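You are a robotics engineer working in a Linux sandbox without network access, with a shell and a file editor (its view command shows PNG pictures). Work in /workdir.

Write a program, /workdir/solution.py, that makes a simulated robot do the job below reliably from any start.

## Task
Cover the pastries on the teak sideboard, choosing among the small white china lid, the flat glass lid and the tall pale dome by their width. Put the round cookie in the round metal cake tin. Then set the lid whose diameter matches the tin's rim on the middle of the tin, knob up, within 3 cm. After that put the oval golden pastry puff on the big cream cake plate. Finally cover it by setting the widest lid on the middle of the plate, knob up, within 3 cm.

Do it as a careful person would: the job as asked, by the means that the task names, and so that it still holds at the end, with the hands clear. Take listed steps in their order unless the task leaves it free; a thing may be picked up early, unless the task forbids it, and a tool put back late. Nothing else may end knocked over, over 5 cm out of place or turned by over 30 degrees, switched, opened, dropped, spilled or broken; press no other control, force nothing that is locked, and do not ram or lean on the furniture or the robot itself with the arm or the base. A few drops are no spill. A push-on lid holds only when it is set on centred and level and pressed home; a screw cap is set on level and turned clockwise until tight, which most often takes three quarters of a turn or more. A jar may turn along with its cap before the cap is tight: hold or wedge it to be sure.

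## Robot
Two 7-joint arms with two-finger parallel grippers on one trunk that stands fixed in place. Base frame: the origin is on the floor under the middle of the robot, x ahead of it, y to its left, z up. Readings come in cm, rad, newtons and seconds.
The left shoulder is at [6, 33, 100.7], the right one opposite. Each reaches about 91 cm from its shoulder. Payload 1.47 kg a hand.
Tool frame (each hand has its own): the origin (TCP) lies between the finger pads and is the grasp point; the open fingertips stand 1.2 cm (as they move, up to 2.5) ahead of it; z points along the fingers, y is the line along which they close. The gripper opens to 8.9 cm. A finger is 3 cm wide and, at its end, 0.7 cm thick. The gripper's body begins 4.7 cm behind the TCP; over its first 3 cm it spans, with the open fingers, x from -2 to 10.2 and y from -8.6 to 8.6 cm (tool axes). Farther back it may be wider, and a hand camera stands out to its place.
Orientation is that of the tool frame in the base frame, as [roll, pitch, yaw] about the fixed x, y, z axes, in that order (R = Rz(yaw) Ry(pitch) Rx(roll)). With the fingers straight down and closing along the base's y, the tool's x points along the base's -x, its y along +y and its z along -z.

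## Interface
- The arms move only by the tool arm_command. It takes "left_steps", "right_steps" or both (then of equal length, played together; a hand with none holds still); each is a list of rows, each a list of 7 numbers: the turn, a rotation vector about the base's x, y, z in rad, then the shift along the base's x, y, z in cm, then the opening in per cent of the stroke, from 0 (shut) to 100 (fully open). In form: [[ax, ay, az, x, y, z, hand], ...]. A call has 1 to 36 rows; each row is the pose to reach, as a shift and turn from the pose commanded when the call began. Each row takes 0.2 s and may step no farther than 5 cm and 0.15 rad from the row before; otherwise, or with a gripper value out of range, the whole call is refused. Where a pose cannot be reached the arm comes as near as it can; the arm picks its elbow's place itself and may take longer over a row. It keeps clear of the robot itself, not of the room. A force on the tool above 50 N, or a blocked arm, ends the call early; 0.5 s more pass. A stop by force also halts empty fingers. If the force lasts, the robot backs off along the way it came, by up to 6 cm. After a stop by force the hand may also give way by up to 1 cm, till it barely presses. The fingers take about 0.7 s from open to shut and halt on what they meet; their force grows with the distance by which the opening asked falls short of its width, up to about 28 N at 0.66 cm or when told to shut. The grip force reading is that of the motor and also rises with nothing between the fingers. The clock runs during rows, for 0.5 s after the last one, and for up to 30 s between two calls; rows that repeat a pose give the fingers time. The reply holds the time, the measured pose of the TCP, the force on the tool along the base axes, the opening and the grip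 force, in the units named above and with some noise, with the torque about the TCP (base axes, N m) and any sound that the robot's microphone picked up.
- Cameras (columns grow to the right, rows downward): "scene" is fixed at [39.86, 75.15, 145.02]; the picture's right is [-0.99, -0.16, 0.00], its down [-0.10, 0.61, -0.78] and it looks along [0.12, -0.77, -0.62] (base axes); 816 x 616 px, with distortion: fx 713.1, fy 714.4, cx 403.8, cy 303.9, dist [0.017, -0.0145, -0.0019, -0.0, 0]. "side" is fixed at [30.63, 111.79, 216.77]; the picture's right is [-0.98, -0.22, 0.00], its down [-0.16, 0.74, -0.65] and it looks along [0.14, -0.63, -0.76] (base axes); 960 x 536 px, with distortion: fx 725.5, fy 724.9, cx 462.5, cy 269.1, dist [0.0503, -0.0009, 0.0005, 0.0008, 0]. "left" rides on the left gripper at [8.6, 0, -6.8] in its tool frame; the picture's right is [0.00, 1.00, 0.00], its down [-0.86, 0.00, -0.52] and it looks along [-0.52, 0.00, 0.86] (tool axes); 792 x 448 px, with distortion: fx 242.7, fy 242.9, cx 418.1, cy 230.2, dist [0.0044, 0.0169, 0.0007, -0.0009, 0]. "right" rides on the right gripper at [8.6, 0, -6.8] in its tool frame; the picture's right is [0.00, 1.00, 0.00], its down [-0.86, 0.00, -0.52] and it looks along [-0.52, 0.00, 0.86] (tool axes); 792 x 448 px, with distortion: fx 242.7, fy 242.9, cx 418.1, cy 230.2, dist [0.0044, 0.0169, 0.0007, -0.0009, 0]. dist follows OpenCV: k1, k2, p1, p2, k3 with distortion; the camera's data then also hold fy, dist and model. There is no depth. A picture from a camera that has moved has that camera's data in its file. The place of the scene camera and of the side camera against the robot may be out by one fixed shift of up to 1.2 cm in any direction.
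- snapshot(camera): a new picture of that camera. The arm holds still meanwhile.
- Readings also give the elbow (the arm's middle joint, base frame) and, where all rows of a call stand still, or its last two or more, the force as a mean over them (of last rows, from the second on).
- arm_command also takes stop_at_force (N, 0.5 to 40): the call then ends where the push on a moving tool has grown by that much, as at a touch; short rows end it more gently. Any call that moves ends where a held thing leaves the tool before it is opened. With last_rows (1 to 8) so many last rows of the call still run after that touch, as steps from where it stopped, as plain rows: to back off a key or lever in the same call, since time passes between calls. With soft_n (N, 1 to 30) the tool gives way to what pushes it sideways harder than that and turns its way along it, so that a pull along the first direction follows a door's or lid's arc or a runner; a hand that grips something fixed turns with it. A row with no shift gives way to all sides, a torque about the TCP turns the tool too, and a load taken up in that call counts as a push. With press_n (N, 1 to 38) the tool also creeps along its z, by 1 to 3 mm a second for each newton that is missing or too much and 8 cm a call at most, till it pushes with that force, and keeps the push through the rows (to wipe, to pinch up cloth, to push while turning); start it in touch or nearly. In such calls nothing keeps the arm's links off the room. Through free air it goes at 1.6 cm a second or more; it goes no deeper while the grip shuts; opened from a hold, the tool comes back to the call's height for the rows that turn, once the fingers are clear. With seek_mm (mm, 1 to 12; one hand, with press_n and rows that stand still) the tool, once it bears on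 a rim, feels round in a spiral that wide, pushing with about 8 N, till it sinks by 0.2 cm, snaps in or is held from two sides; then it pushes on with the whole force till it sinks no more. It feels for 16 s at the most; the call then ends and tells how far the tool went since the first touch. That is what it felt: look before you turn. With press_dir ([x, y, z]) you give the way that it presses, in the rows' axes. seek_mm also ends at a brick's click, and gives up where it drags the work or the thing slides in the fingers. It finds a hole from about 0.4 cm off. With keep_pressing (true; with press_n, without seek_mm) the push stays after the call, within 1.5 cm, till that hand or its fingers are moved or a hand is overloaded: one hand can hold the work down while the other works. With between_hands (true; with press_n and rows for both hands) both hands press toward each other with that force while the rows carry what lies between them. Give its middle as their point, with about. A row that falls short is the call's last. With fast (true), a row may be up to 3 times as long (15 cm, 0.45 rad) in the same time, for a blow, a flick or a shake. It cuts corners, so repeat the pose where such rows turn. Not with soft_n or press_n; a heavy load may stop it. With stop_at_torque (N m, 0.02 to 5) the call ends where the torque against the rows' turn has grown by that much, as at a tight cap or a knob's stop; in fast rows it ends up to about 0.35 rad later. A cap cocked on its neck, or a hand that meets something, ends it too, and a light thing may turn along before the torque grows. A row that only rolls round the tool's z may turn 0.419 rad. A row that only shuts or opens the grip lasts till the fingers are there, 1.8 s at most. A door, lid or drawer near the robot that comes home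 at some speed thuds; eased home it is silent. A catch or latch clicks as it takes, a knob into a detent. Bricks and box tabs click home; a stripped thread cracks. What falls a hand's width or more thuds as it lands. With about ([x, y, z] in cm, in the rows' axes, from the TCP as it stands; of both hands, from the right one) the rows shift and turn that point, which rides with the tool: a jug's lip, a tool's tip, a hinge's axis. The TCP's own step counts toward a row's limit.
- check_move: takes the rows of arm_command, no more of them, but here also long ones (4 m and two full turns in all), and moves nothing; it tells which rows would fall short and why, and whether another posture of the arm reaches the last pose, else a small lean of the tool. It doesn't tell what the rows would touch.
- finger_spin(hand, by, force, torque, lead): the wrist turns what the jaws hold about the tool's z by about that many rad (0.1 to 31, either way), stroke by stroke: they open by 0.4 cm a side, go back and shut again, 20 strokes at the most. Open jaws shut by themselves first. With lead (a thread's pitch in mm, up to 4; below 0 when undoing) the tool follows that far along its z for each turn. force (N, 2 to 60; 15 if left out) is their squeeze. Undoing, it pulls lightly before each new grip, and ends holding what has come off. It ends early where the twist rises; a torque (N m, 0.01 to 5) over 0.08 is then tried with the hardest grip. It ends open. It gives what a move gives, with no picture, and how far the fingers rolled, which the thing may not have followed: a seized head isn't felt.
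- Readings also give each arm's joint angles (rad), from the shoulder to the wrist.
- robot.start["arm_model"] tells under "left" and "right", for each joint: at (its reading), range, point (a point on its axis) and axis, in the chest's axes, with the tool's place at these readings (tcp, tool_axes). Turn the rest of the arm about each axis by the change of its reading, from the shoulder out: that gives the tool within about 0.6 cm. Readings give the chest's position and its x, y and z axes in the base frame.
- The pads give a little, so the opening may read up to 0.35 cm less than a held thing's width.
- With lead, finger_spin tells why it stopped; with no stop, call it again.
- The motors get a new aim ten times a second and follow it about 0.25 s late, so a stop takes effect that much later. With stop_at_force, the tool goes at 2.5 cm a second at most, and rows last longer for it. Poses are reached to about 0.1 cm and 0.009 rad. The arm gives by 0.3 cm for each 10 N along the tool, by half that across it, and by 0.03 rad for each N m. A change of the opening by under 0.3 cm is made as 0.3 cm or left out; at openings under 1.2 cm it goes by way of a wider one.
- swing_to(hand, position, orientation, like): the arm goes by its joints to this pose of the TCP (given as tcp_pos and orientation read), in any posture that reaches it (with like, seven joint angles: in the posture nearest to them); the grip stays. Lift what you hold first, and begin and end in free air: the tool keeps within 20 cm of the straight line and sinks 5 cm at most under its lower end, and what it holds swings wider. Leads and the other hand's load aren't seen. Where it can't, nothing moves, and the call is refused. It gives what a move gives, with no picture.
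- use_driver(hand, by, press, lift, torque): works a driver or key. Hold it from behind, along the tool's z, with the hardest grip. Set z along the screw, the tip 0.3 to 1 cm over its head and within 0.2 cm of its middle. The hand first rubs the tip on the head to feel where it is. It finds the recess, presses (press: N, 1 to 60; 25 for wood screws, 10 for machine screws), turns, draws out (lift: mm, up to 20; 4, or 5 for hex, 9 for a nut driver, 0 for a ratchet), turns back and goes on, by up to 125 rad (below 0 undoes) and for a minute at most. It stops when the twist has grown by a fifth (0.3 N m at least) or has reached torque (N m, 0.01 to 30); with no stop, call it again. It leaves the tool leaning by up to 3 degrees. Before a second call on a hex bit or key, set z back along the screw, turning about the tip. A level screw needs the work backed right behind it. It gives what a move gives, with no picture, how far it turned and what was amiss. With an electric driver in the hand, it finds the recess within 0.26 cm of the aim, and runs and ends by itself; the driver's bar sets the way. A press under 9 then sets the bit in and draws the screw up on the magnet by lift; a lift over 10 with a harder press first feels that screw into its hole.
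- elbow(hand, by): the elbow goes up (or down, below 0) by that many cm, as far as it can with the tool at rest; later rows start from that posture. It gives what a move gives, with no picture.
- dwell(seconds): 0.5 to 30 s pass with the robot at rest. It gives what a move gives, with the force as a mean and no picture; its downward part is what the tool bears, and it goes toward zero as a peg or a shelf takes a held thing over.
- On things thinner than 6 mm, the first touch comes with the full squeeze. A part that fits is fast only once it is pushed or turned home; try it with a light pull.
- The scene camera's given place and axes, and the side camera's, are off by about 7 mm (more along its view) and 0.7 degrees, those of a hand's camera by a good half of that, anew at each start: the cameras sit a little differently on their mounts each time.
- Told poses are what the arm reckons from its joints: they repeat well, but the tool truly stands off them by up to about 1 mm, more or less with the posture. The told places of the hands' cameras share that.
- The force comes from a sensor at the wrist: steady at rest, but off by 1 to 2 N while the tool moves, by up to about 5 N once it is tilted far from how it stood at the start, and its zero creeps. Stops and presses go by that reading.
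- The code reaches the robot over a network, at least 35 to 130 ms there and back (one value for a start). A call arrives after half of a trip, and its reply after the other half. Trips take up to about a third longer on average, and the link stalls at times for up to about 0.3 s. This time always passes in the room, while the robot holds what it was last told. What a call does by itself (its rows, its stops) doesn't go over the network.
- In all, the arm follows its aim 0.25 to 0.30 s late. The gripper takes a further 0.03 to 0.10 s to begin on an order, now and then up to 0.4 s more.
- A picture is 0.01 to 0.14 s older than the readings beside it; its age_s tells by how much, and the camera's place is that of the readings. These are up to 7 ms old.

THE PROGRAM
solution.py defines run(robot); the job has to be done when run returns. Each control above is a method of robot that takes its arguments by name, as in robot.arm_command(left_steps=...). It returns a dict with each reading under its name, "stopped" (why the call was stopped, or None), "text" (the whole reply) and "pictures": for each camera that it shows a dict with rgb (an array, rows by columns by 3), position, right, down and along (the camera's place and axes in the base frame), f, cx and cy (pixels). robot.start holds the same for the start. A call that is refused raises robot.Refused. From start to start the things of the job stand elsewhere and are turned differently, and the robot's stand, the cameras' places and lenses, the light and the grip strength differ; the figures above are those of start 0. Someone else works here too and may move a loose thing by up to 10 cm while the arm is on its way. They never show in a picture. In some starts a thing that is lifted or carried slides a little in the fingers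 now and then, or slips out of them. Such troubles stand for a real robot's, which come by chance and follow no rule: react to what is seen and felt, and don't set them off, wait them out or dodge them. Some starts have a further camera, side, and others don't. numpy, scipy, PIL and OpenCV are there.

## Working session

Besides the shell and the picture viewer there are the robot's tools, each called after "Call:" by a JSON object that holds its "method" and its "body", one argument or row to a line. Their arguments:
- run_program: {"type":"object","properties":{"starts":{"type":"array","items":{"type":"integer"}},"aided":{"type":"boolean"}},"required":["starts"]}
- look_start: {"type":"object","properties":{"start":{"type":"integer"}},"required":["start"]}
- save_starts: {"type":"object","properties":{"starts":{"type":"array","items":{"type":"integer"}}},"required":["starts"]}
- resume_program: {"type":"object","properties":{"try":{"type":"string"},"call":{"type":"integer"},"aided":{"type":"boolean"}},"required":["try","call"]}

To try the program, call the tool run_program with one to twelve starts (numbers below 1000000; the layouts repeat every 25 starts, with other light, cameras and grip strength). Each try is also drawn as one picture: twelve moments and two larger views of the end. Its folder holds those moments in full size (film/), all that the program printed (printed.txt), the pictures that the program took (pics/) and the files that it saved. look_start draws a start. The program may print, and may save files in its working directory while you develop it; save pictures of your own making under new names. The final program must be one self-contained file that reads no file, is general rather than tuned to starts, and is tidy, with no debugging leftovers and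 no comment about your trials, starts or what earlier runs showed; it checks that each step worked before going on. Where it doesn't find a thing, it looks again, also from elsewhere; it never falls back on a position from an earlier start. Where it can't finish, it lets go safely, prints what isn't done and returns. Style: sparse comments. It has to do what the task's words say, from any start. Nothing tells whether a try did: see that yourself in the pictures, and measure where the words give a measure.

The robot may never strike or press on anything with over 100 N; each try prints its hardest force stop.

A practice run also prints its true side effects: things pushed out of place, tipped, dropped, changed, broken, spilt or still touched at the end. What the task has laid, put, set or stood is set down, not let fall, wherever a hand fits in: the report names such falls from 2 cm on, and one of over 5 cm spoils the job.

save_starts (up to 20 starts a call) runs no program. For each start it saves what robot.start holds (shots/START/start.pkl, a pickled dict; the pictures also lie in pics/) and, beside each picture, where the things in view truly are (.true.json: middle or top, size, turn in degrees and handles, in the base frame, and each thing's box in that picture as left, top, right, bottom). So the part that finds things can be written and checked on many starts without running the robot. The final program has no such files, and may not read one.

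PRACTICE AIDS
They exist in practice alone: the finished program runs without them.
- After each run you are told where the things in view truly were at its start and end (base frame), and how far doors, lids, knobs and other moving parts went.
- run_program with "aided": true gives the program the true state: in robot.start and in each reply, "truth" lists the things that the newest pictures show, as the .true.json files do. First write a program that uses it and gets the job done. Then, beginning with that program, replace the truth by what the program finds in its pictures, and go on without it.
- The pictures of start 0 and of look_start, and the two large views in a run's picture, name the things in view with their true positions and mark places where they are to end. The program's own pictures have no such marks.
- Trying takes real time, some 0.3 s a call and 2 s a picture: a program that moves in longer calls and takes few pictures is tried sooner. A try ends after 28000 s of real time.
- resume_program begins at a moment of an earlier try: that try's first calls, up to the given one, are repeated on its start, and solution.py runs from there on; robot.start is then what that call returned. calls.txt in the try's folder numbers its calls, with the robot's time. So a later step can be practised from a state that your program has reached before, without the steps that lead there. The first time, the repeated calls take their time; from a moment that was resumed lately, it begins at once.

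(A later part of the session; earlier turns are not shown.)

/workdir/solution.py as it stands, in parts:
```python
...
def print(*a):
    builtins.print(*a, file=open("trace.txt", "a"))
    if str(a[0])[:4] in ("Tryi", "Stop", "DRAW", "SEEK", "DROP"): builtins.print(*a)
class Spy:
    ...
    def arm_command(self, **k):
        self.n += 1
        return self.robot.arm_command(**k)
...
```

```bash
cd /workdir && cat src/a_model.py; cat src/dev.py; cat src/aided_tail.py
```

```text
"""Cookie into the tin, the matching lid on the tin, puff onto the plate, the widest lid over it.

Lengths are in cm, in the base frame. A pose is [x, y, z, roll, tilt, heading]: heading is where the
camera's side of the hand faces, tilt swings the fingers from straight down toward that heading.
"""
from dataclasses import dataclass

import cv2
import numpy as np
from scipy.ndimage import maximum_filter1d
from scipy.spatial.transform import Rotation

HANDS = ("left", "right")
STROKE = 8.88
JAW_STEP = 0.35     # the smallest that the jaws make well
TOP = 83.0
UP = np.array([0.0, 0, 1, 0, 0, 0])
CAMERA = np.array([8.6, 0, -6.8])     # in the tool's axes
HOPELESS = 150.0
SEEN = 0.35
SHARES = np.r_[0:9, 8] / 8     # of a carry's way; at its end the hand sinks straight down
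MIDDLE = np.array([19, 35, TOP])
HOMES = {"left": np.array([27.0, 35, 113]), "right": np.array([27.0, -35, 113])}

# What the arms keep out of, as spans of depth behind the sideboard's front edge, of distance left of
# the oven's side, and of height.
FURNITURE = np.array([
    [36.9, 55, -60, 150, 87.3, 230],   # blind
    [1, 41, -55, 0.5, 83, 120],        # oven
    [-2, 3, -55, 6.7, 109, 119],       # its handle and the towel that hangs over it
    [-5, 2.5, -55, 2.7, 103, 119],
    [0.5, 33.5, -55, 2.2, 111, 120.5],
    [12, 33, 77, 90, 83, 95],          # drinking glasses
    [26, 33, 69.5, 77, 83, 95],
    [0, 45, 88, 150, 83, 145],         # covered appliance
])

# Edges to be matched in pictures: both ends, and the way out of the surface that ends there. Those of the
# room are given as above; those of a finger in the tool's axes, from the middle of its pad's tip.
LANDMARKS = {
    "wood": [[1.5, 2, 83, 1.5, 40, 83, -1, 0, 0], [1.5, 45, 83, 1.5, 84, 83, -1, 0, 0],     # front edge
             [3.7, -60, 0, 3.3, 120, 0, -3, 0, 0], [4, -0.5, 83, 20, -0.5, 83, 0, -1, 0]],  # foot, foot of the oven
    "black": [[37.5, 0, 97, 37.3, 0, 110, 1, 0, 0]],                                        # back of the oven
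    "pink": [[6, 0.3, 112.7, 31, 0.3, 112.3, 0, 0, -1]],                                    # towel
    "blue": [[12.4, 90.2, 83.2, 4.1, 95.1, 83.2, -0.6, -0.8, 0], [13.5, 90, 85, 15.2, 90, 103, 1, 0, 0]],  # cover
}
FINGER = [[-1.28, -0.04, -3.14, -1.28, -0.04, -0.54, 0, -1, 0], [-0.88, 0.04, -0.04, 1.22, 0.04, -0.04, 0, -1, 0],
          [1.42, 0.15, -0.02, 1.42, 0.55, -0.02, 0, 0, 1], [1.62, 0.7, -0.54, 1.62, 0.7, -1.74, 0, 1, 0]]


class Stuck(Exception):
    """A step cannot go on as it was planned."""


@dataclass(eq=False)
class Thing:
    name: str
    colour: str
    rings: tuple            # level circles that outline it: (shift along its length, radius, height)
    radius: float
    height: float           # without the knob
    knob: tuple = None      # radius, top
    floor: float = None     # of a vessel
    pinch: tuple = None     # half length and half width of the part to hold, its height, lowest fingertip
    give: float = 0.0       # share of its width by which it yields to a firm hold
    oval: bool = False
    at: np.ndarray = None   # middle of its base
    yaw: float = 0.0
    lean: tuple = (0, 0)    # rotation vector about the middle of its base
    width: float = None     # as measured
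    lost: bool = True       # its place is not to be trusted
    fell: bool = False      # it last left the fingers by slipping
    margin: float = 0.0     # least clearance on the way to it; it grows with each bump

    def solids(self):
        x, y, z = self.at
        hollow = 0 if self.floor is None else self.radius - (0.8 if self.height > 3 else 3)
        parts = [[x, y, z + self.height / 2, 0, 0, self.height / 2, self.radius, hollow]]
        if self.knob:
            parts.append([x, y, z + self.knob[1] / 2, 0, 0, self.knob[1] / 2, self.knob[0], 0])
        return parts

    def flat(self):
        """Whether it can be held only by fingertips that rest on the top."""
        return self.pinch[3] == 0

    def tumbled(self):
        """Whether it is a lid that may lie anyhow."""
        return bool(self.fell and self.knob)

    def state(self):
        return np.array([*self.at, self.yaw, *self.lean, 1])

    def settle(self, state):
        self.at, self.yaw, self.lean, self.lost = state[:3], state[3], tuple(state[4:6]), False

    def seat(self, thing):
        """Where another thing's base lies once it is in or on the middle of this one."""
        return self.at + [0, 0, self.floor if self.floor and thing.radius < self.radius - 1.5 else self.height]

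    def leeway(self):
        """How far off a vessel's middle it may be set on purpose."""
        return 1.2 if self.knob else 2.5

    def span(self, heading):
        """Width between fingers that close across this heading."""
        skew = heading - self.yaw
        return 2 * np.hypot(self.pinch[0] * np.sin(skew), self.pinch[1] * np.cos(skew))

    def opening(self, heading):
        return np.minimum(self.span(heading) + (2.4 if self.knob else 1.6), STROKE)


def known_things():
    puff = ((0, 2.08, 1.38), (1.2, 1.95, 1.38), (-1.2, 1.95, 1.38), (2.2, 1.48, 1.38), (-2.2, 1.48, 1.38),
            (1, 1.58, 2.1), (-1, 1.58, 2.1), (1, 1.58, 0.4), (-1, 1.58, 0.4))
    dome = ((0, 10.4, 0), (0, 10.22, 4), (0, 9.92, 8), (0, 8.45, 10.5))
    return (
        Thing("cookie", "golden", ((0, 2.45, 0.22), (0, 2.03, 0.9)), 2.5, 0.9, pinch=(2.45, 2.45, 0.13, 0), give=0.01),
        Thing("puff", "golden", puff, 3.4, 2.5, pinch=(3.4, 1.9, 1.25, 0.2), give=0.085, oval=True),
        Thing("tin", "grey", ((0, 9.03, 5.9),), 9.0, 6, floor=0.3),
        Thing("plate", "pale", ((0, 13.9, 1.4),), 13.0, 1.8, floor=1.1),
        Thing("china lid", "pale", ((0, 4.15, 0.25),), 4.05, 1.5, knob=(0.9, 3), pinch=(0.9, 0.9, 2.5, 1.5)),
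        Thing("glass lid", "grey", ((0, 9.3, 0.35),), 8.9, 0.6, knob=(1.75, 4.4), pinch=(1.75, 1.75, 3.85, 2.55)),
        Thing("dome", "pale", dome, 10.3, 10.6, knob=(1.2, 13.1), pinch=(1.2, 1.2, 12.4, 10.95)),
    )


def wrap(angle):
    return (angle + np.pi) % (2 * np.pi) - np.pi


def bundle(*parts):
    return np.stack(np.broadcast_arrays(*parts), -1).astype(float)


def tool_axes(pose):
    (cr, ct, ch), (sr, st, sh) = (np.moveaxis(f(pose[..., 3:]), -1, 0) for f in (np.cos, np.sin))
    x, y, z = bundle(ct * ch, ct * sh, st), bundle(sh, -ch, 0), bundle(st * ch, st * sh, -ct)
    cr, sr = cr[..., None], sr[..., None]
    return np.stack([x, cr * y + sr * z, cr * z - sr * y], -1)


def eye_of(pose):
    return pose[..., :3] + tool_axes(pose) @ CAMERA


def fingertip(gap):
    """How far the fingertips stand ahead of the TCP."""
    return np.sqrt(5.5 ** 2 - (gap / 2 - 0.89) ** 2) - 3


def grip_pose(thing, base, roll, tilt, heading, span, shy):
    """Pose that holds a thing, `span` wide, with its base at `base`: in the middle of the slanted pads or, if shy, at their tips."""
    pose = bundle(0, 0, 0, roll, tilt, heading)
    x, y, z = np.moveaxis(tool_axes(pose), -1, 0)
    level, lowest = thing.pinch[2:]
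    depth, slope = level - lowest, np.tan(np.abs(tilt) + 1e-6)
    half = np.minimum(depth / slope + depth * slope, 3 / np.cos(tilt)) / 2
    from_corner = half - depth * slope + shy * (half - 0.45)
    ahead = np.sign(tilt) * (1.5 * np.cos(tilt) - from_corner)
    rise = 1.5 * np.abs(x[..., 2]) + (span / 2 + 0.7) * np.abs(y[..., 2]) - depth
    tips, across = bundle(ahead * np.cos(heading), ahead * np.sin(heading), rise), bundle(np.sin(heading), -np.cos(heading), 0)
    tips -= across * ((tips * y).sum(-1) / (across * y).sum(-1))[..., None]
    pose[..., :3] = base + [0, 0, level] + tips - z * fingertip(np.asarray(span))[..., None]
    return pose


def tipping(lean):
    lean = np.asarray(lean, float)
    return Rotation.from_rotvec(bundle(lean[..., 0], lean[..., 1], 0)).as_matrix()


def tipped(pose, about, lean):
    turn = tipping(lean)
    x, y, _ = np.moveaxis(turn @ tool_axes(pose), -1, 0)
    tilt, heading = np.arcsin(x[..., 2]), pose[..., 5] + wrap(np.arctan2(x[..., 1], x[..., 0]) - pose[..., 5])
    roll = np.arcsin(np.clip(-y[..., 2] / np.cos(tilt), -1, 1))
    return np.concatenate([about + (pose[..., :3] - about) @ turn.T, bundle(roll, tilt, heading)], -1)


def backed_off(pose, back, up):
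    return pose + up * UP - back * np.concatenate([tool_axes(pose)[..., 2], 0 * pose[..., :3]], -1)


def between(keys, stride, turn):
    """Evenly spaced poses from each key pose [..., key, pose] to the next, without the first."""
    legs = []
    for a, b in zip(np.moveaxis(keys, -2, 0), np.moveaxis(keys, -2, 0)[1:]):
        shift, swing = np.linalg.norm((b - a)[..., :3], axis=-1), np.linalg.norm((b - a)[..., 3:], axis=-1)
        count = max(1, int(np.ceil(max(shift.max() / stride, swing.max() / turn))))
        legs += [a + (b - a) * step / count for step in range(1, count + 1)]
    return np.stack(legs, -2)


def search(cost, low, high, usual=np.nan, size=128, rounds=4):
    """Minimise a batched cost over a box, sampling first near the usual values and then round the best trials."""
    rng = np.random.default_rng(0)
    low, high = np.array(low, float), np.array(high, float)
    trials = rng.uniform(low, high, (2 * size, len(low)))
    trials += np.nan_to_num(usual - trials) * np.linspace(1, 0, 2 * size)[:, None] ** 0.5
    for shrink in 7 * 1.7 ** np.arange(rounds):
        costs = cost(trials)
        best = trials[np.argsort(costs)[:size // 8]]
        noise = rng.normal(size=(size, len(low))) * (high - low) / shrink * (rng.random((size, len(low))) < 0.6)
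        parents = (len(best) * rng.random(size) ** 2).astype(int)
        trials = np.r_[best[:4], np.clip(best[parents] + noise, low, high)]
    return best[0], costs.min()


def peaks(trials, costs, count, apart):
    """The best trials that lie well apart from each other."""
    found = []
    while len(found) < count and np.isfinite(costs).any():
        found.append(trials[costs.argmin()])
        costs = np.where(np.linalg.norm((trials - found[-1])[:, :len(apart)] / apart, axis=1) < 1, np.inf, costs)
    return found


class Room:
    """The sideboard's frame. Solids are [x, y, z, half depth, half length, half height, radius, hollow]."""

    def __init__(self, x, y, heading):
        self.corner, self.heading = np.array([x, y, 0.0]), heading
        self.turn = Rotation.from_euler("z", heading).as_matrix()
        middle, half = (FURNITURE[:, 1::2] + FURNITURE[:, ::2]) / 2, (FURNITURE[:, 1::2] - FURNITURE[:, ::2]) / 2
        self.furniture = np.c_[self.to_base(middle), half, np.zeros((len(half), 2))]

    def to_base(self, points):
        return np.asarray(points, float) @ self.turn.T + self.corner

    def from_base(self, points):
        return (points - self.corner) @ self.turn

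    def gaps(self, points, solids):
        """Level and upright distances of the points from each solid in turn."""
        u, v, w = np.moveaxis(self.from_base(points), -1, 0).astype(np.float32, order="C")
        for x, y, z, depth, length, height, radius, hollow in np.c_[self.from_base(solids[:, :3]), solids[:, 3:]].tolist():
            if radius:
                away = np.sqrt((u - x) ** 2 + (v - y) ** 2)
                level = np.maximum(away - radius, hollow - away) if hollow else away - radius
            else:
                level = outside(np.abs(u - x) - depth, np.abs(v - y) - length)
            yield level, np.abs(w - z) - height


def outside(a, b):
    return np.sqrt(np.maximum(a, 0) ** 2 + np.maximum(b, 0) ** 2) + np.minimum(np.maximum(a, b), 0)


class Arm:
    """Kinematics of one arm, for batches of joint angles, and its bulk as spheres."""

    def __init__(self, start, hand):
        model, chest = start["arm_model"][hand], np.array(start["chest axes"]).T
        self.side = 1 if hand == "left" else -1
        self.rest, self.limits = np.array(model["at"]), np.array(model["range"]) + [0.08, -0.08]
        self.limits[3] = 0.38, 2.6     # the elbow, from stretched to as far folded as it is driven
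        self.points = np.array(model["point"]) @ chest.T + start["chest position"]
        self.axes = np.array(model["axis"]) @ chest.T
        self.axes /= np.linalg.norm(self.axes, axis=1, keepdims=True)
        self.tcp = chest @ model["tcp"] + start["chest position"]
        self.tool = Rotation.from_matrix(chest @ np.array(model["tool_axes"]).T).as_matrix()
        self.reach = sum(np.linalg.norm(np.diff(self.points[[0, 3, 5]], axis=0), axis=1))
        self.skews = np.array([np.cross(np.eye(3), axis) for axis in self.axes])

    def forward(self, joints):
        """TCP, tool axes, and a point and the axis of each joint."""
        angle = (joints - self.rest)[..., None, None]
        turns = np.eye(3) + np.sin(angle) * self.skews + (1 - np.cos(angle)) * (self.skews @ self.skews)
        for j in range(1, 7):
            turns[:, j] = turns[:, j - 1] @ turns[:, j]
        links = np.einsum("njab,jb->nja", turns, np.diff(np.r_[self.points, [self.tcp]], axis=0))
        ends = self.points[0] + np.cumsum(links, 1)
        return ends[:, 6], turns[:, 6] @ self.tool, ends - links, np.einsum("njab,jb->nja", turns, self.axes)

    def follow(self, joints, poses):
        """Track paths [path, step, pose] by least joint motion, as the arm does; gives frames and misses."""
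        joints = np.tile(joints, (len(poses), 1))
        frame, frames, misses = self.forward(joints), [], []
        for place, aim in zip(poses[..., :3].swapaxes(0, 1), tool_axes(poses).swapaxes(0, 1)):
            for tries in range(5):
                twist = aim @ frame[1].swapaxes(1, 2)
                error = np.c_[place - frame[0], 12.5 * (twist - twist.swapaxes(1, 2))[:, [2, 0, 1], [1, 2, 0]]]
                miss = np.linalg.norm(error, axis=1)
                busy = (miss > 0.05) & (miss < (np.inf if tries < 2 else 3))
                if tries == 4 or not busy.any():
                    break
                tcp, _, points, axes = (part[busy] for part in frame)
                jacobian = np.concatenate([np.cross(axes, tcp[:, None] - points), 25 * axes], 2)
                normal = jacobian.swapaxes(1, 2) @ jacobian + (0.5 + 3 * miss[busy, None, None]) * np.eye(6)
                change = (jacobian @ np.linalg.solve(normal, error[busy, :, None]))[..., 0]
                change /= np.maximum(1, np.abs(change).max(1, keepdims=True) / 0.4)
                joints[busy] = np.clip(joints[busy] + change, *self.limits.T)
                for part, new in zip(frame, self.forward(joints[busy])):
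                    part[busy] = new
            frames.append([part.copy() for part in frame])
            misses.append(miss)
        return [np.stack(part, 1) for part in zip(*frames)], np.stack(misses, 1)

    def spheres(self, frame, gap):
        """Middles [..., sphere, xyz] and radii of spheres that cover the fingers, hand and links."""
        tcp, tool, points, axes = frame
        half, tip = np.asarray(gap, float) / 2, fingertip(gap)
        hand = [(x, side * y, z, r) for side in (-1, 1) for x, y, z, r in (
            (1.05, half + 0.3, tip - 0.25, 0.6), (-1.05, half + 0.3, tip - 0.25, 0.6),
            (0.6, half + 0.5, tip - 2.3, 0.9), (-0.6, half + 0.5, tip - 2.3, 0.9), (0, half + 0.9, tip - 4, 1.4),
            (0, half + 2.5, tip - 6.1, 1.7), (0, half / 2 + 3, tip / 2 - 7.5, 1.6), (0, 3, -7.8, 2.6),
            (0, 2, -10.5, 3.7), (-4.6, 1.2, -10.5, 1.9))]
        hand += [(8.9, 0, -7.5, 2), (6, 0, -9.3, 1.2), (-3.6, 0, -13, 2.8)]
        hand += [(0, 0, -back, 4.3) for back in (14, 18, 22, 26)]
        local = np.stack([bundle(x, y, z + 0 * half) for x, y, z, _ in hand], -2)
        elbow, fore, wrist = points[..., 3, :], points[..., 4, :], points[..., 5, :]
        along = axes[..., 4, :] * np.sign(((elbow - fore) * axes[..., 4, :]).sum(-1, keepdims=True))
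        bulge = 7 * self.side * axes[..., 5, :]
        links = [(wrist + share * bulge, 4.7) for share in (-0.4, 0.3, 1)]
        links += [(fore + back * along + share * bulge, 4.7) for back, share in
                  ((5, 0.95), (10, 0.6), (14, 0.25), (18, 0), (23, 0), (28, 0))]
        links += [(elbow + shift * axes[..., 3, :], 6) for shift in (-6, 0, 6)]
        links += [(points[..., 0, :] * (1 - share) + points[..., 2, :] * share, 6) for share in (0, 0.35, 0.7)]
        middles = np.concatenate([tcp[..., None, :] + local @ tool.swapaxes(-1, -2),
                                  np.stack([middle for middle, _ in links], -2)], -2)
        return middles, np.array([part[-1] for part in hand + links])


# ---- development only ----
import pickle, time, builtins
np.set_printoptions(precision=2, suppress=True, linewidth=200)
ARM_MODEL = {'left': {'at': [0.8676, -0.30264, -0.21555, 1.80868, -0.06336, 1.62909, -2.48378], 'range': [[-3.05433, 3.05433], [-2.02458, 2.05949], [-3.05433, 3.05433], [-0.05236, 3.15905], [-3.05433, 3.05433], [-1.65806, 3.10669], [-3.05433, 3.05433]], 'point': [[6.0, 33.0, 0.0], [6.0, 33.0, 0.0], [0.35, 39.66, 27.97], [4.38, 36.65, 29.5], [31.38, 16.41, 39.21], [31.38, 16.41, 39.21], [37.39, 11.76, 29.5]], 'axis': [[0.0, 0.0, -1.0], [0.7628, 0.6466, 0.0], [0.1927, -0.2273, -0.9546], [0.6132, 0.7874, -0.0637], [-0.7899, 0.6104, -0.058], [0.6115, 0.7913, -0.0005], [0.0005, 0.0003, 1.0]], 'slides': [False, False, False, False, False, False, False], 'tcp': [37.38, 11.76, 14.52], 'tool_axes': [[-1.0, 0.0001, 0.0005], [0.0001, 1.0, -0.0003], [-0.0005, -0.0003, -1.0]]}, 'right': {'at': [0.98489, -0.48014, -0.33982, 2.03331, -0.15446, 1.56486, -2.45987], 'range': [[-3.05433, 3.05433], [-2.02458, 2.05949], [-3.05433, 3.05433], [-0.05236, 3.15905], [-3.05433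, 3.05433], [-1.65806, 3.10669], [-3.05433, 3.05433]], 'point': [[6.0, -33.0, 0.0], [6.0, -33.0, 0.0], [-1.48, -44.28, 25.99], [2.4, -41.59, 28.27], [29.78, -20.9, 35.73], [29.78, -20.9, 35.73], [35.68, -16.11, 26.03]], 'axis': [[0.0, 0.0, 1.0], [-0.8332, 0.553, 0.0], [-0.2554, -0.3849, 0.8869], [-0.6221, 0.7677, 0.154], [0.7764, 0.6303, -0.0059], [-0.6303, 0.7764, 0.0002], [-0.0001, 0.0002, -1.0]], 'slides': [False, False, False, False, False, False, False], 'tcp': [35.68, -16.11, 11.05], 'tool_axes': [[-1.0, -0.0002, 0.0001], [-0.0002, 1.0, 0.0002], [-0.0001, 0.0002, -1.0]]}}
TRUE = {"cookie": "cashew cookie", "puff": "curry puff", "tin": "round cake tin", "plate": "cake plate", "glass lid": "glass pot lid", "dome": "cake dome", "china lid": "china mug lid"}
TRUTH, LOG = {}, []
def print(*a):
    builtins.print(*a, file=open("trace.txt", "a"))
    if str(a[0])[:4] in ("Tryi", "Stop", "DRAW", "SEEK", "DROP"): builtins.print(*a)
class Spy:
    def __init__(self, robot):
        self.robot, self.start, self.Refused, self.n = robot, dict(robot.start), robot.Refused, 0
        if "arm_model" not in self.start:
            self.start.update(arm_model=ARM_MODEL, pictures={})
            for c in ("scene", "left", "right"): self.start["pictures"][c] = self.snapshot(camera=c)["pictures"][c]
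        if NO_SIDE: self.start["pictures"] = {c: p for c, p in self.start["pictures"].items() if c != "side"}
        self.note(robot.start)
    def note(self, reply):
        for t in reply.get("truth") or []: TRUTH[t["name"]] = t
        return reply
    def snapshot(self, **k):
        self.n += 1
        return self.note(self.robot.snapshot(**k))
    def arm_command(self, **k):
        self.n += 1
        return self.robot.arm_command(**k)
def wrap_(cls, name):
    def deco(f):
        old = getattr(cls, name)
        setattr(cls, name, lambda self, *a, **k: f(old, self, *a, **k))
    return deco
@wrap_(Body, "send")
def _(old, self, hand, rows, **g):
    stopped = old(self, hand, rows, **g); r, p = self.reading, self.pose(hand)
    print(f"#{self.robot.n} {r['time']:.1f} {hand[0]} n{len(rows)} {p[:3]} {np.degrees(p[3:]).round()} F{r[hand + '_force']} gap {r[hand + '_finger_gap']} {r[hand + '_finger_force']}N {(stopped or '')[8:110]} {r.get('heard') or ''}")
    return stopped
@wrap_(Sight, "view")
def _(old, self, camera, picture=None):
    start = picture is not None
    picture = picture or self.robot.snapshot(camera=camera)["pictures"][camera]
    LOG.append(dict(cam=camera, n=self.robot.n, start=start, pic={k: v for k, v in picture.items() if k != "rgb"}, held=self.held and self.held.thing.name, truth=dict(TRUTH), errors=dict(self.errors), room=self.room and (*self.room.corner[:2], self.room.heading),
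                    known={t.name: (t.at is not None and t.state(), t.lost) for t in self.things}, reading={k: v for k, v in self.reading.items() if k not in ("pictures", "truth", "arm_model")}))
    pickle.dump(LOG, open("views.pkl", "wb"))
    return old(self, camera, picture)
@wrap_(Sight, "fit")
def _(old, self, thing, views, measure=False):
    t0 = time.process_time(); s, c, b = old(self, thing, views, measure); t = TRUTH.get(TRUE[thing.name])
    print(f"   FIT {thing.name} v{len(views)} #{self.robot.n} {c:.2f} (was {b:.2f}) {s[:3]} yaw {np.degrees(s[3]):.0f} lean {np.degrees(s[4:6]).round()} moved {thing.at is not None and np.linalg.norm(s[:3] - thing.at):.1f}",
          f"err {np.linalg.norm((s[:3] + tipping(s[4:6]) @ [0, 0, t['size'][2] / 2]) - t['centre']):.1f} tilt {t['tilt']}" if t else "", f"cpu {time.process_time() - t0:.1f}")
    return s, c, b
@wrap_(Sight, "seek")
def _(old, self, thing, measure=False):
    print("SEEK", thing.name); return old(self, thing, measure)
@wrap_(Job, "draw_out")
def _(old, self, thing, goal):
    print("DRAW", thing.name, thing.at, goal); return old(self, thing, goal)
@wrap_(Sight, "survey")
def _(old, self):
    old(self); print("ROOM", self.room.corner, np.degrees(self.room.heading).round(1), self.errors, self.trust, [t.width and round(t.width, 1) for t in self.things])
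_run = run
def run(robot):
    _run(Spy(robot))
NO_SIDE = False


_plan = Job.plan_grip
def plan_grip(self, hand, thing, goal, path, size):
    t0 = time.process_time(); g, v = _plan(self, hand, thing, goal, path, size)
    print(f"PLAN {thing.name} {hand} cost {v:.1f} hd {np.degrees(g.heading):.0f} tilt {np.degrees(g.tilt):.0f} roll {np.degrees(g.roll):.0f} swing {np.degrees(g.swing):.0f} shy {g.shy:.1f} short {g.short:.1f} aside {g.aside[:2]} span {g.span:.1f} skew {np.degrees(wrap(2 * (g.heading - thing.yaw)) / 2):.0f} V {np.array([p[0][:2] for p in path[1:3]]).ravel().round(1)} H {self.arch(thing, thing.at + path[-1][0], goal).round()} cpu {time.process_time() - t0:.2f}")
    if v > 40:
        keys = np.stack([self.pose(hand), g.hover(), g.pose(thing.at), *g.drawn_out(), *self.way_over(g, g.drawn_out()[-1], thing.at + path[-1][0], goal)])[None]
        arm = self.arms[hand]; skip = between(keys[:, :2], 9, .5).shape[1] - 1; P = between(keys, 9, .5)
        fr, miss = arm.follow(self.joints(hand), P); mid, rad = arm.spheres([f[:, skip:] for f in fr], np.reshape(thing.opening(g.heading), (1, 1))); out = []
        for i, gp in enumerate(self.room.gaps(mid, self.solids(thing))):
            c = (outside(*gp) - rad)[0]; k = np.unravel_index(c.argmin(), c.shape)
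            if c.min() < 1.5: out.append(f"s{i}:{c.min():.1f}@{k[0]}/b{k[1]}")
        print("PLAN    binds", *out, "miss", miss[0, skip:].max().round(2), "@", miss[0, skip:].argmax(), "of", P.shape[1] - skip)
    return g, v
Job.plan_grip = plan_grip

_choose = Job.choose_grip
def choose_grip(self, thing, goal):
    g, v = _choose(self, thing, goal); print(f"CHOSE {thing.name} {g.hand[0]}{v:.0f}" + "!" * bool(g.shaky())); return g, v
Job.choose_grip = choose_grip
```

```bash
cd /workdir && for r in runs/072_*; do echo "== $r"; grep -E '^#|^CHOSE' $r/trace.txt | awk '/^CHOSE/{c=$2; next} {g=$0; sub(/.*gap /,"",g); split(g,a," "); if ($4=="n1" && (c=="cookie"||c=="puff") && a[1]<6.3) print c, $1, $2, substr($0, index($0,"F["), 90)}'; done; head -30 runs/072_start2021/calls.txt | cut -c1-250
```

```text
== runs/072_start2021
cookie #17 34.0 F[-0.8, 0.9, 2.6] gap 5.0 0.3N  
cookie #18 34.8 F[-0.1, 0.9, 3.3] gap 4.84 4.6N  
cookie #19 36.4 F[-0.4, 0.4, 1.1] gap 4.28 0.2N in row 1 (left hand): the held thing left the tool; the co
cookie #20 38.0 F[-0.2, 0.4, 0.9] gap 3.88 0.0N  
cookie #21 39.5 F[-0.4, 0.4, 1.7] gap 3.48 0.3N  
cookie #22 41.1 F[-0.5, 1.6, 2.8] gap 3.08 0.1N  
cookie #23 42.7 F[0.5, 0.8, 2.8] gap 2.68 0.0N  
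cookie #24 43.9 F[0.0, 0.3, 0.0] gap 5.88 0.1N  
== runs/072_start3035
cookie #16 32.2 F[1.2, -1.2, 2.6] gap 5.0 0.5N  
cookie #17 33.5 F[0.6, -1.6, 3.2] gap 4.88 8.8N  
cookie #27 47.9 F[0.2, -0.1, 0.1] gap 5.87 0.0N  
puff #68 102.3 F[1.0, -0.9, -1.2] gap 5.68 0.0N  
puff #69 103.3 F[1.2, -0.9, -0.7] gap 4.92 0.2N  
puff #70 104.8 F[0.7, -0.8, 1.2] gap 4.41 9.3N  
puff #72 106.5 F[1.0, -0.8, -1.2] gap 4.41 9.7N  
puff #75 115.6 F[0.9, -0.9, -1.5] gap 4.41 9.0N  
puff #78 121.5 F[1.0, -1.1, -0.9] gap 5.4 0.1N  
puff #93 137.3 F[0.8, -0.7, -1.0] gap 4.28 1.1N  
puff #94 138.8 F[0.3, -0.5, 1.3] gap 3.95 11.8N  
puff #104 154.7 F[-0.1, -0.4, -0.8] gap 4.92 0.0N  
== runs/072_start4002
cookie #17 32.8 F[-0.1, -1.1, 2.1] gap 5.0 1.3N  
cookie #18 33.6 F[0.8, -0.4, 2.5] gap 5.0 14.2N  
cookie #28 46.6 F[0.1, 0.1, 0.0] gap 5.96 0.2N  
puff #116 174.5 F[-0.1, 0.4, 0.1] gap 3.96 0.0N  
puff #117 176.2 F[-0.2, 0.1, -0.1] gap 3.51 11.2N  
puff #127 192.6 F[0.0, 0.3, -0.1] gap 4.84 0.0N  
== runs/072_start4004
cookie #17 31.8 F[0.7, 0.0, 1.7] gap 5.0 0.0N  
cookie #18 33.2 F[-0.2, 0.0, 2.8] gap 4.88 10.8N  
cookie #28 45.8 F[0.1, 0.3, 0.1] gap 5.88 0.0N  
puff #68 91.9 F[-0.1, -0.2, 0.1] gap 3.88 0.1N  
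puff #69 93.5 F[0.2, 0.0, 1.9] gap 3.52 9.1N  
puff #76 102.8 F[-0.1, 0.2, -0.1] gap 3.52 9.0N  
puff #79 109.1 F[0.0, 0.3, 0.2] gap 4.84 0.0N  
== runs/072_start4009
cookie #27 47.9 F[-0.3, 0.9, 2.3] gap 4.99 0.1N  
cookie #28 49.4 F[0.0, 0.2, 3.1] gap 4.84 4.7N  
cookie #29 50.3 F[0.1, 0.3, 3.1] gap 4.84 13.2N  
cookie #32 53.7 F[-0.2, 0.7, 0.5] gap 5.87 0.0N  
cookie #49 77.9 F[-0.5, -0.3, 2.4] gap 4.99 0.1N  
cookie #50 79.3 F[-1.6, 0.8, 3.3] gap 4.88 5.2N  
cookie #51 80.3 F[-0.8, 0.4, 3.3] gap 4.88 13.2N  
cookie #61 95.8 F[0.2, 0.3, 0.5] gap 5.87 0.1N  
puff #101 146.5 F[-0.1, 0.5, 0.6] gap 3.87 0.0N  
puff #102 147.6 F[0.2, 0.5, 1.3] gap 3.56 7.5N  
puff #112 164.1 F[-0.2, 0.6, 0.6] gap 4.8 0.0N  
== runs/072_start4010
cookie #16 35.9 F[-0.1, 1.6, 3.7] gap 5.0 0.6N  
cookie #17 37.6 F[1.3, -0.1, 2.6] gap 4.88 4.8N  
cookie #18 39.2 F[-0.9, 0.8, 3.9] gap 4.88 13.9N  
cookie #28 53.3 F[-0.5, -0.1, -0.1] gap 5.88 0.0N  
puff #92 137.8 F[-0.1, -0.1, 0.9] gap 5.85 0.5N in row 1 (right hand): the held thing left the tool; the 
puff #93 138.9 F[0.3, -0.1, 2.6] gap 5.29 4.0N  
puff #94 139.8 F[-0.3, 0.0, 2.4] gap 4.59 1.4N in row 1 (right hand): the held thing left the tool; the c
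puff #95 140.8 F[0.0, -1.0, 4.0] gap 4.25 4.2N  
puff #96 142.1 F[0.2, -1.2, 3.3] gap 4.14 9.3N  
puff #98 144.1 F[-0.5, 0.3, 0.0] gap 4.85 0.1N  
puff #113 158.7 F[-0.4, -0.2, 0.3] gap 3.92 0.1N  
puff #114 159.8 F[-0.6, 0.0, 0.5] gap 3.55 10.1N  
puff #121 169.6 F[-0.4, -0.4, -0.3] gap 3.55 9.9N  
puff #124 176.1 F[-0.6, -0.1, 0.3] gap 4.81 0.1N  
1 7.6 s arm_command
2 10.9 s arm_command
3 13.9 s arm_command
4 14.0 s snapshot
5 19.5 s arm_command
6 19.6 s snapshot
7 19.7 s snapshot
8 19.8 s snapshot
9 24.5 s arm_command
10 24.6 s snapshot
11 26.5 s arm_command
12 28.6 s arm_command
13 30.3 s arm_command
14 30.3 s snapshot
15 30.4 s snapshot
16 30.5 s snapshot
17 34.0 s arm_command
18 34.8 s arm_command
19 36.4 s arm_command
20 38.0 s arm_command
21 39.5 s arm_command
22 41.1 s arm_command
23 42.7 s arm_command
24 43.9 s arm_command
25 45.3 s arm_command
26 45.3 s snapshot
27 45.4 s snapshot
28 45.5 s snapshot
29 51.9 s arm_command
30 51.9 s snapshot
```

```bash
cd /workdir && ls bak | tail; diff bak/src_053/d_job.py src/d_job.py; ls runs/072_start2021; cat runs/072_start2021/printed.txt | tail -20
```

```text
solution_036.py
solution_049.py
solution_053.py
src_018
src_023
src_027
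src_034
src_036
src_049
src_053
200c200
<             turned = thing.oval and abs(wrap(2 * (thing.yaw - yaw))) > 0.6
---
>             turned = thing.oval and abs(wrap(2 * (thing.yaw - yaw))) > 0.45
237,242c237,246
<         """Close on a brittle pastry until it is held with 5 to 10 N; the jaws make a fine step only with a run-up."""
<         gap = grip.span + 0.05
<         while gap > 1.1 * grip.thing.pinch[1]:
<             self.set_gap(grip.hand, gap)
<             force = self.squeeze(grip.hand)
<             if force > 5:
---
>         """Close on a brittle pastry until it is held with about 10 N.
> 
>         One step leads from no touch to a firm hold, since jaws that stall at a feeble touch may snap shut.
>         """
>         hand, thing = grip.hand, grip.thing
>         gap = thing.span(grip.facing) + 0.1
>         while gap > 1.1 * thing.pinch[1]:
>             self.set_gap(hand, gap)
>             force = self.squeeze(hand)
>             if force > 5.5:
244,246c248
<             if force > 1.6:
<                 self.set_gap(grip.hand, gap + 1)
<             gap -= (7.5 - force) / 30 if force > 1.6 else JAW_STEP
---
>             gap -= JAW_STEP + thing.give * gap * ramp(force, 3, 0)
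calls.txt
film
film.png
pics
printed.txt
solution.py
trace.txt
views.pkl
Trying again: the fingers missed the cookie
SEEK cookie
SEEK cookie
Stopped: the cookie is nowhere to be seen. Not done: cookie into the tin; matching lid on the tin; puff onto the plate; widest lid on the plate.
```

```bash
cd /workdir && cat src/exp6.py; echo -----; cat src/exp7.py; echo ----; cat probe.py; for r in runs/06[5-9]* runs/07[01]*; do echo "== $r"; head -c 1500 $r/printed.txt; done
```

```text
def do(self):
    self.survey(); ck = self.things[0]; hand = self.hand; self.take_up(hand)
    grip, _ = self.choose_grip(ck, self.things[2].seat(ck))
    def true():
        self.robot.snapshot(camera=hand); return TRUTH["cashew cookie"]
    self.asked[hand] = 6.5; self.travel(hand, grip.hover()); home = ck.at.copy()
    for off in OFFS:
        t = true(); ck.at = np.r_[t["centre"][:2], TOP]; c = ck.at.copy()
        h = np.array([np.cos(grip.heading), np.sin(grip.heading), 0]) * np.sign(grip.tilt)
        ck.at = c - off * h
        self.asked[hand] = 6.5; self.move(hand, backed_off(grip.pose(ck.at), 2, 1)); self.settle(grip); self.held = grip; self.pinch(grip)
        p0 = self.pose(hand); out = f"RES off {off} tilt {np.degrees(p0[4]):.0f} gap {self.gap(hand)} {self.squeeze(hand)}N:"; t0 = self.reading["time"]
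        for k in range(6):
            p = grip.pose(home) + (1.05 if k == 0 else 2.6) * UP; p[:2] += (k % 2) * np.array([2.5, -2.0]); p[5] += 0.3 * (k % 2)
            self.move(hand, [p] * 2, stride=0.5 if k == 0 else 1.5)
            t = true(); rel = np.array(t["centre"]) - self.pose(hand)[:3] - (c + [0, 0, 0.4] - p0[:3])
            out += f" | {self.reading['time'] - t0:.0f}s x{rel @ h:.1f} z{rel[2]:.1f} a{t['tilt']} {self.squeeze(hand):.0f}N"
            if not self.holds(grip): out += " SLIP"; break
        builtins.print(out)
        self.move(hand, grip.pose(home) + (0.2 if self.holds(grip) else 3) * UP, stride=0.5); self.set_gap(hand, 6.5); self.held = None; self.move(hand, backed_off(self.pose(hand), 2, 1))
Job.do = do
OFFS = [0, 0.2, -0.3, 0, 0.2, -0.3, 0, -0.6]
NO_SIDE = True
-----


def run(robot):
    import builtins
    st = dict(robot.start); st.update(arm_model=ARM_MODEL, pictures={})
    class Rb:
        n = 0; start = st; arm_command = staticmethod(robot.arm_command)
    b = Body(Rb); hand = HAND
    def truth():
        t = [t for t in robot.snapshot(camera=hand)["truth"] if "puff" in t["name"]][0]
        return np.array(t["centre"]), np.radians(t["yaw"])
    for tilt, h, d, across_ in CONFIGS:
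        c, yaw = truth(); here = b.pose(hand); tilt = np.radians(tilt)
        want = yaw + (0 if across_ else np.pi / 2); hd = here[5] + wrap(2 * (want - here[5])) / 2; span = 3.8 if across_ else 6.8
        p = bundle(0, 0, 0, 0, tilt, hd); x, y, z = tool_axes(p).T; s = np.sign(tilt)
        # contact is d from the tip's edge; lowest corner h above the top
        side = (1.25 - h - d * np.cos(tilt)) / abs(np.sin(tilt))
        p[:3] = np.r_[c[:2], 84.25] - (fingertip(span - 0.3) - d) * z - s * (side - 1.5) * x
        b.set_gap(hand, span + 1.2); b.move(hand, p + 0.5 * UP, stride=0.5); b.move(hand, p, stride=0.3); out = []
        for rep in range(REPS):
            for k, short in enumerate((0.3, 0.45, 0.6)):
                b.set_gap(hand, span - short); r = b.reading
                out.append(f"{b.squeeze(hand):.0f}{'!' if r['stopped'] else ''}{'B' if b.gap(hand) < span - short - 0.02 and b.squeeze(hand) > 9 else ''}")
                b.set_gap(hand, span + 0.6)
            out.append("|"); b.move(hand, p, stride=0.3)
        c2, _ = truth()
        builtins.print(f"tilt {np.degrees(tilt):.0f} h {h} tip {d} side {side:.2f}:", *out, "moved", (c2 - c).round(1))
----
def run(robot):
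    s = robot.start
    for h in ("left", "right"):
        print(h, s[h + "_tcp_pos"], s[h + "_orientation"], "F", s[h + "_force"], "gap", s[h + "_finger_gap"], "grip", s[h + "_finger_force"], s.get("stopped"), s.get("heard"))
== runs/065_start4002
tilt -22 h 0.1 tip 0.88 side 0.89: 4 13! 7 | 2 0! 5! | 0 2 3 | moved [ 0.  -0.2  0. ]
tilt -22 h 0.2 tip 0.8 side 0.82: 0 2 4! | 0 1 3 | 0 18B 0! | moved [ 0.1 -0.2  0. ]
tilt -22 h 0.2 tip 0.57 side 1.39: 0 1 2 | 0 1 2 | 0 1 2 | moved [0. 0. 0.]
tilt -22 h 0.45 tip 0.43 side 1.07: 0 0 1! | 0 1 3 | 0 0 3 | moved [0. 0. 0.]
tilt -22 h 0.1 tip 0.88 side 0.89: 0 1 2 | 0 0 2 | 0 1 2 | moved [0.1 0.  0. ]
tilt -22 h 0.1 tip 1.0 side 0.59: 0 0 3 | 0 0 2 | 0 1 2 | moved [0. 0. 0.]
tilt -22 h 0.45 tip 0.6 side 0.65: 0 1 3 | 0 1 4 | 0 1 2 | moved [ 0.1 -0.1  0. ]
== runs/066_start4002
Traceback (most recent call last):
  File "solution.py", line 8, in run
    for k in range(9): out.append(show(robot.snapshot(camera="left")))
                                  ~~~~^^^^^^^^^^^^^^^^^^^^^^^^^^^^^^^
  File "solution.py", line 3, in show
    def show(r): return f"{r['time'] - t0:.2f}:{r['left_finger_gap']}/{r['left_finger_force']}{'!' if r.get('stopped') else ''}"
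                           ~^^^^^^^^
KeyError: 'time'
== runs/067_start4002
8.0 1.40:3.56/6.7 2.40:3.56/7.0 | 7.2 1.80:3.6/6.1 2.90:3.6/5.9 | 6.6 1.00:3.56/6.4 2.10:3.56/6.0 | 6.0 1.00:3.56/6.5 2.00:3.56/7.0 | 5.5 2.10:3.56/4.8! 3.20:3.56/3.1 | 5.0 1.10:3.51/4.0 2.10:3.51/4.2 | 4.5 1.10:3.56/3.5 2.10:3.56/3.3 | 
8.0 1.20:3.56/3.3 2.40:3.56/3.4 | 7.2 1.40:3.51/4.9 2.40:3.51/4.4 | 6.6 1.20:3.56/3.7 2.30:3.56/3.8 | 6.0 1.00:3.51/3.7 2.00:3.51/4.0 | 5.5 1.40:3.56/3.6 2.40:3.56/3.5 | 5.0 1.00:3.51/4.3 2.10:3.51/4.7 | 4.5 1.00:3.56/3.4 2.00:3.56/3.4 | 
1.60:3.56/0.6! 1.00:3.49/2.8 1.00:3.56/0.7 1.20:3.23/22.2 1.00:3.56/0.0 1.50:3.4/1.2! 1.00:3.56/0.0 1.00:3.44/0.9 1.00:3.51/0.1 1.00:3.4/1.7 1.00:3.56/0.1 1.00:3.4/1.4 0.90:3.6/0.1 1.00:3.4/1.6 1.00:3.56/0.0 1.00:3.4/0.8 1.00:3.6/0.1 1.00:3.4/1.7 1.00:3.56/0.1 1.20:3.4/0.9
== runs/068_start4002
runup 4 4 2 2(3.28,1.6s!) 2 2(3.28,1.5s!) 1 2(3.28,1.5s!) 1(3.28,1.5s!) 1(3.28,1.6s!) 2(3.28,1.5s!) 0(3.49,1.7s!) 1(3.28,1.5s!) 2(3.28,1.6s!) 1(3.28,1.5s!) 2(3.28,1.5s!) 0(3.56,1.5s!) 2 2(3.28,1.5s!) 2 1(3.28,1.5s!) 1(3.28,1.5s!) 1(3.28,1.5s!) 0(4.0,1.7s!) 2 2 2 23(3.08,1.0s) 1(3.28,1.7s!) 23(3.08,1.0s) 2 2(3.28,1.7s!) 2(3.28,1.6s!) 24(3.08,1.0s) 1 2
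step 3 4 8 22(3.12,0.8s) 1(3.28,1.6s!) 3 2(3.28,1.5s!) 2 2 1(3.28,1.5s!) 2 2 2(3.28,1.5s!) 1(3.28,1.5s!) 2 2(3.28,1.5s!) 2 21(3.12,0.8s) 20(3.12,0.8s) 17(3.16,0.8s) 1(3.28,1.5s!) 2 20(3.12,0.8s) 1 18(3.16,0.8s) 2(3.28,1.6s!) 2 2 2 2 20(3.04,1.4s) 0(3.4,1.6s!) 18(3.16,0.8s) 1 2 2(3.28,1.6s!)
ramp 4 4 3 1(3.28,1.8s!) 21(3.08,1.2s) 21(3.08,1.2s) 1 1(3.28,1.8s!) 21(3.04,1.2s) 2 1 2 21(3.08,1.2s) 21(3.04,1.2s) 2 1(3.28,1.8s!) 20(3.08,1.2s) 2 2 2 1(3.28,1.8s!) 22(3.08,1.2s) 21(3.04,1.6s) 21(3.04,1.2s) 2 2 2 21(3.04,1.3s) 0 23(3.08,1.2s) 21(3.04,1.2s) 2 2 2 23(3.08,1.3s) 2
moving 5 3 0 2 2 1 22(3.12,0.8s) 22(3.12,0.9s) 2 1(3.28,1.6s!) 22(3.12,0.8s) 2(3.28,1.7s!) 2 19(3.12,0.8s) 19(3.12,0.8s) 2(3.28,1.5s!) 2 22(3.12,0.8s) 1(3.28,1.6s!) 1 1(3.28,1.6s!) 1(3.28,1.7s!) 2 2 0 2 1(3.28,1.7s!) 2 1(3.28,1.6s!) 2 2 1 20(3.04,1.0s) 2 2 1(3.28,1.6s!)
far 4 20(3.08,2.1s!) 2 2(3.28,1.7s!) 2(3.28,1.6s!) 22(3.08,1.1s) 1 2 2 2 2 2 2(3.28,1.7s!) 2 2 2 0 2 21(3.08,1.0s) 1 3 2 22(3.08,1.0s) 1(3.28,1.7s!) 22(3.08,1.0s) 24(3.08,1.0s) 2 2(3.28,1.7s!) 2 21(3.08,1.0s) 23(3.12,1.0s) 2 2 2 1 21(3.04,1.0s)
== runs/069_start4002
3.3 0(3.32) 0 1 0 0 0 0 0 0 0 0 0 0 0 0 0 0 0 0 0 0 0 0 0 0 0 0 0 0 0(3.32)
3.2 1(3.28) 1 1 2 2 0 1 1 0 0 1 0 1 1 0 0 1 0 1 1 0 1 1 1 1 1 1 1 1 1(3.23)
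3.12 2!(3.23) 2! 2! 4 5 0! 2! 0! 1! 2! 2! 1! 1! 2 1 2 2 1 2 2 2 1! 2! 0! 1 1! 0! 1 2! 2!(3.21)
3.04 4(3.21) 5 4 5 24(3.08) 5 2! 3 11 3! 2! 4! 3! 4! 5 2! 15(3.04) 2! 10 17(3.04) 3! 7 23(2.95) 4! 23(2.95) 8! 23(2.95) 0 7! 23(2.95)
2.96 7(3.16) 8 6 7 6 6 6 4 6 5 5 4 4 4 1 5 4 4 6 6 5 5 6 4 4 5 4 5 11 6(3.12)
2.85 9(3.12) 9 9 9 8 8 8 8 8 8 9 8 8 6 7 8 7 8 8 8 8 7 8 8 8 8 9 8 10 8(3.08)
== runs/070_start4002
3.25 3.56/9 3.51/9 3.51/9 3.51/9 3.51/9 3.51/11 3.51/10 3.51/9 3.51/12 3.51/10 3.51/12 3.51/10 3.51/10 3.51/10 3.51/10 3.51/9 3.51/9 3.51/9 3.51/10 3.51/10 3.51/9 3.51/9 3.51/12 3.51/9 3.51/10
3.15 3.51/12 3.51/13 3.49/12 3.49/11 3.49/10 3.49/10 3.49/10 3.49/10 3.49/9 3.49/9 3.49/10 3.49/10 3.49/10 3.49/9 3.49/9
3.05 3.4/12 3.4/12 3.4/12 3.4/12
2.95 3.36/16 3.36/14 3.32/15 3.32/15
3.25 3.44/4 3.44/7 3.44/7
== runs/071_start4002
6.15 6.4/7 6.4/8 6.4/8 6.4/9 6.4/8 6.4/7 6.4/7 6.4/7 [57.8, -24.9, 84.3] -165.0 0
6.0 6.31/11 6.31/11 6.29/14 6.31/12 6.31/11 6.31/11 6.31/11 6.31/12 [57.8, -25.1, 84.3] -165.0 0
5.9 6.29/12 6.29/13 6.29/12 6.29/12 6.24/14 6.24/14 6.29/12 6.29/12 [57.9, -25.3, 84.3] -165.0 0
5.75 6.12/17 6.16/15 6.16/14 6.12/14 [58.0, -25.5, 84.3] -165.0 0
6.12/14 6.12/14 6.12/14
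```

```bash
cd /workdir && cat > expc.py <<'EOF'
def run(robot):
    s = robot.start
    hand = min(("left", "right"), key=lambda h: s[h + "_tcp_pos"][2])
    def ask(g, n=1):
        return robot.arm_command(**{hand + "_steps": [[0, 0, 0, 0, 0, 0, 100 * g / 8.88]] * n})
    for a, reps in ((4.6, 8), (4.52, 8), (4.45, 8), (4.38, 6), (4.3, 5), (4.2, 4), (4.1, 3), (4.0, 2), (3.9, 2)):
        out = []
        for k in range(reps):
            t = ask(5.2)["time"]
            r = ask(a); r2 = ask(a)
            out.append(f"{r[hand + '_finger_gap']}/{r[hand + '_finger_force']:.0f}>{r2[hand + '_finger_force']:.0f}({r['time'] - t:.1f}){'!' if r['stopped'] else ''}")
            if r2[hand + "_finger_gap"] < a + 0.05:
                print(a, *out, "BROKE"); return
        print(a, *out)
EOF
cp expc.py solution.py
```

```text
(no output)
```

Call:
{"method": "resume_program", "body": {
  "try": "072_start2021",
  "call": 16
}}

```text
start 2021: the program ran to its end; ended at 138 s after 108 calls; force stops 0; side effects: fresh cookie broken; picture: runs/073_start2021/film.png
truly, at the start (base frame, cm): cashew cookie middle [52.6, -20.1, 83.4], turned -178.0 degrees; round cake tin middle [54.0, -5.0, 86.0], turned -90.0 degrees; glass pot lid middle [74.0, -4.0, 85.2], turned -90.0 degrees; curry puff middle [51.7, -30.4, 84.3], turned 166.0 degrees; cake plate middle [58.0, 20.0, 83.9], turned -90.0 degrees; cake dome middle [67.7, -24.0, 89.5], turned -90.0 degrees; china mug lid middle [47.0, 37.0, 84.5], turned -90.0 degrees; drinking glass middle [56.0, 45.0, 88.8], turned -90.0 degrees; drinking glass middle [70.0, 37.0, 88.8], turned -90.0 degrees
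truly, at the end (base frame, cm): cashew cookie middle [286.3, -18130.1, -5999.6], turned -177.0 degrees; round cake tin middle [54.0, -5.0, 86.0], turned -90.0 degrees; glass pot lid middle [74.0, -4.0, 85.2], turned -90.0 degrees; curry puff middle [51.7, -30.4, 84.3], turned 166.0 degrees; cake plate middle [58.0, 20.0, 83.9], turned -90.0 degrees; cake dome middle [67.7, -24.0, 89.5], turned -90.0 degrees; big black oven door middle [43.0, -62.4, 103.1], turned to 0.0 degrees (shut 0.0, open 88.0); thai tea box middle [53.0, -15.4, 52.1], turned -82.0 degrees; thai tea box middle [52.8, -29.1, 52.1], turned -97.0 degrees; thai tea box middle [53.2, -2.1, 52.1], turned -82.0 degrees; pink towel middle [51.4, -66.0, 117.3], its own corners [[40.9, -33.8, 103.7], [42.0, -100.9, 104.9], [72.2, -98.2, 113.3], [72.1, -34.3, 113.0]], 69% lying open; teak sideboard eighth door middle [42.0, -17.1, 45.7], turned to 0.0 degrees (shut 0.0, open 100.0)
truly, parts that move: big black oven door turns from 0 (shut) to 88 (open) degrees: 0 at the start, 0 to 0 on the way, 0 at the end; back blind slat turns from -2 (shut) to 70 (open) degrees: 0 at the start, 0 to 0 on the way, 0 at the end; back blind slat turns from -2 (shut) to 70 (open) degrees: 0 at the start, 0 to 0 on the way, 0 at the end; teak sideboard eighth door turns from 0 (shut) to 100 (open) degrees: 0 at the start, 0 to 0 on the way, 0 at the end
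4.6 4.84/5>5(1.0) 4.84/5>5(1.5) 4.84/5>5(1.0) 4.84/6>6(1.0) 4.84/6>6(1.0) 4.84/6>6(1.0) 4.84/5>5(1.0) 4.84/5>6(1.0)
4.52 4.84/9>8(1.1) 4.84/10>10(1.0) 4.84/10>10(1.0) 4.84/10>11(1.0) 4.84/10>10(1.0) 4.84/8>8(1.0) 4.84/10>10(1.0) 4.84/10>11(1.0)
4.45 4.84/10>11(1.0) 4.84/10>10(1.0) 4.84/10>11(1.0) 4.84/11>11(1.0) 4.8/10>10(1.0) 4.84/11>10(1.0) 4.84/11>10(1.0) 4.84/10>10(1.1)
4.38 4.84/14>14(1.0) 4.84/13>13(1.0) 4.84/13>13(1.1) 4.84/13>13(1.0) 4.8/15>15(1.0) 4.8/15>15(1.0)
4.3 4.84/17>16(1.1) 4.84/16>16(1.0) 4.8/16>17(1.6) 4.8/16>16(1.0) 4.8/16>16(1.0)
4.2 4.24/0>0(1.4)! BROKE
```

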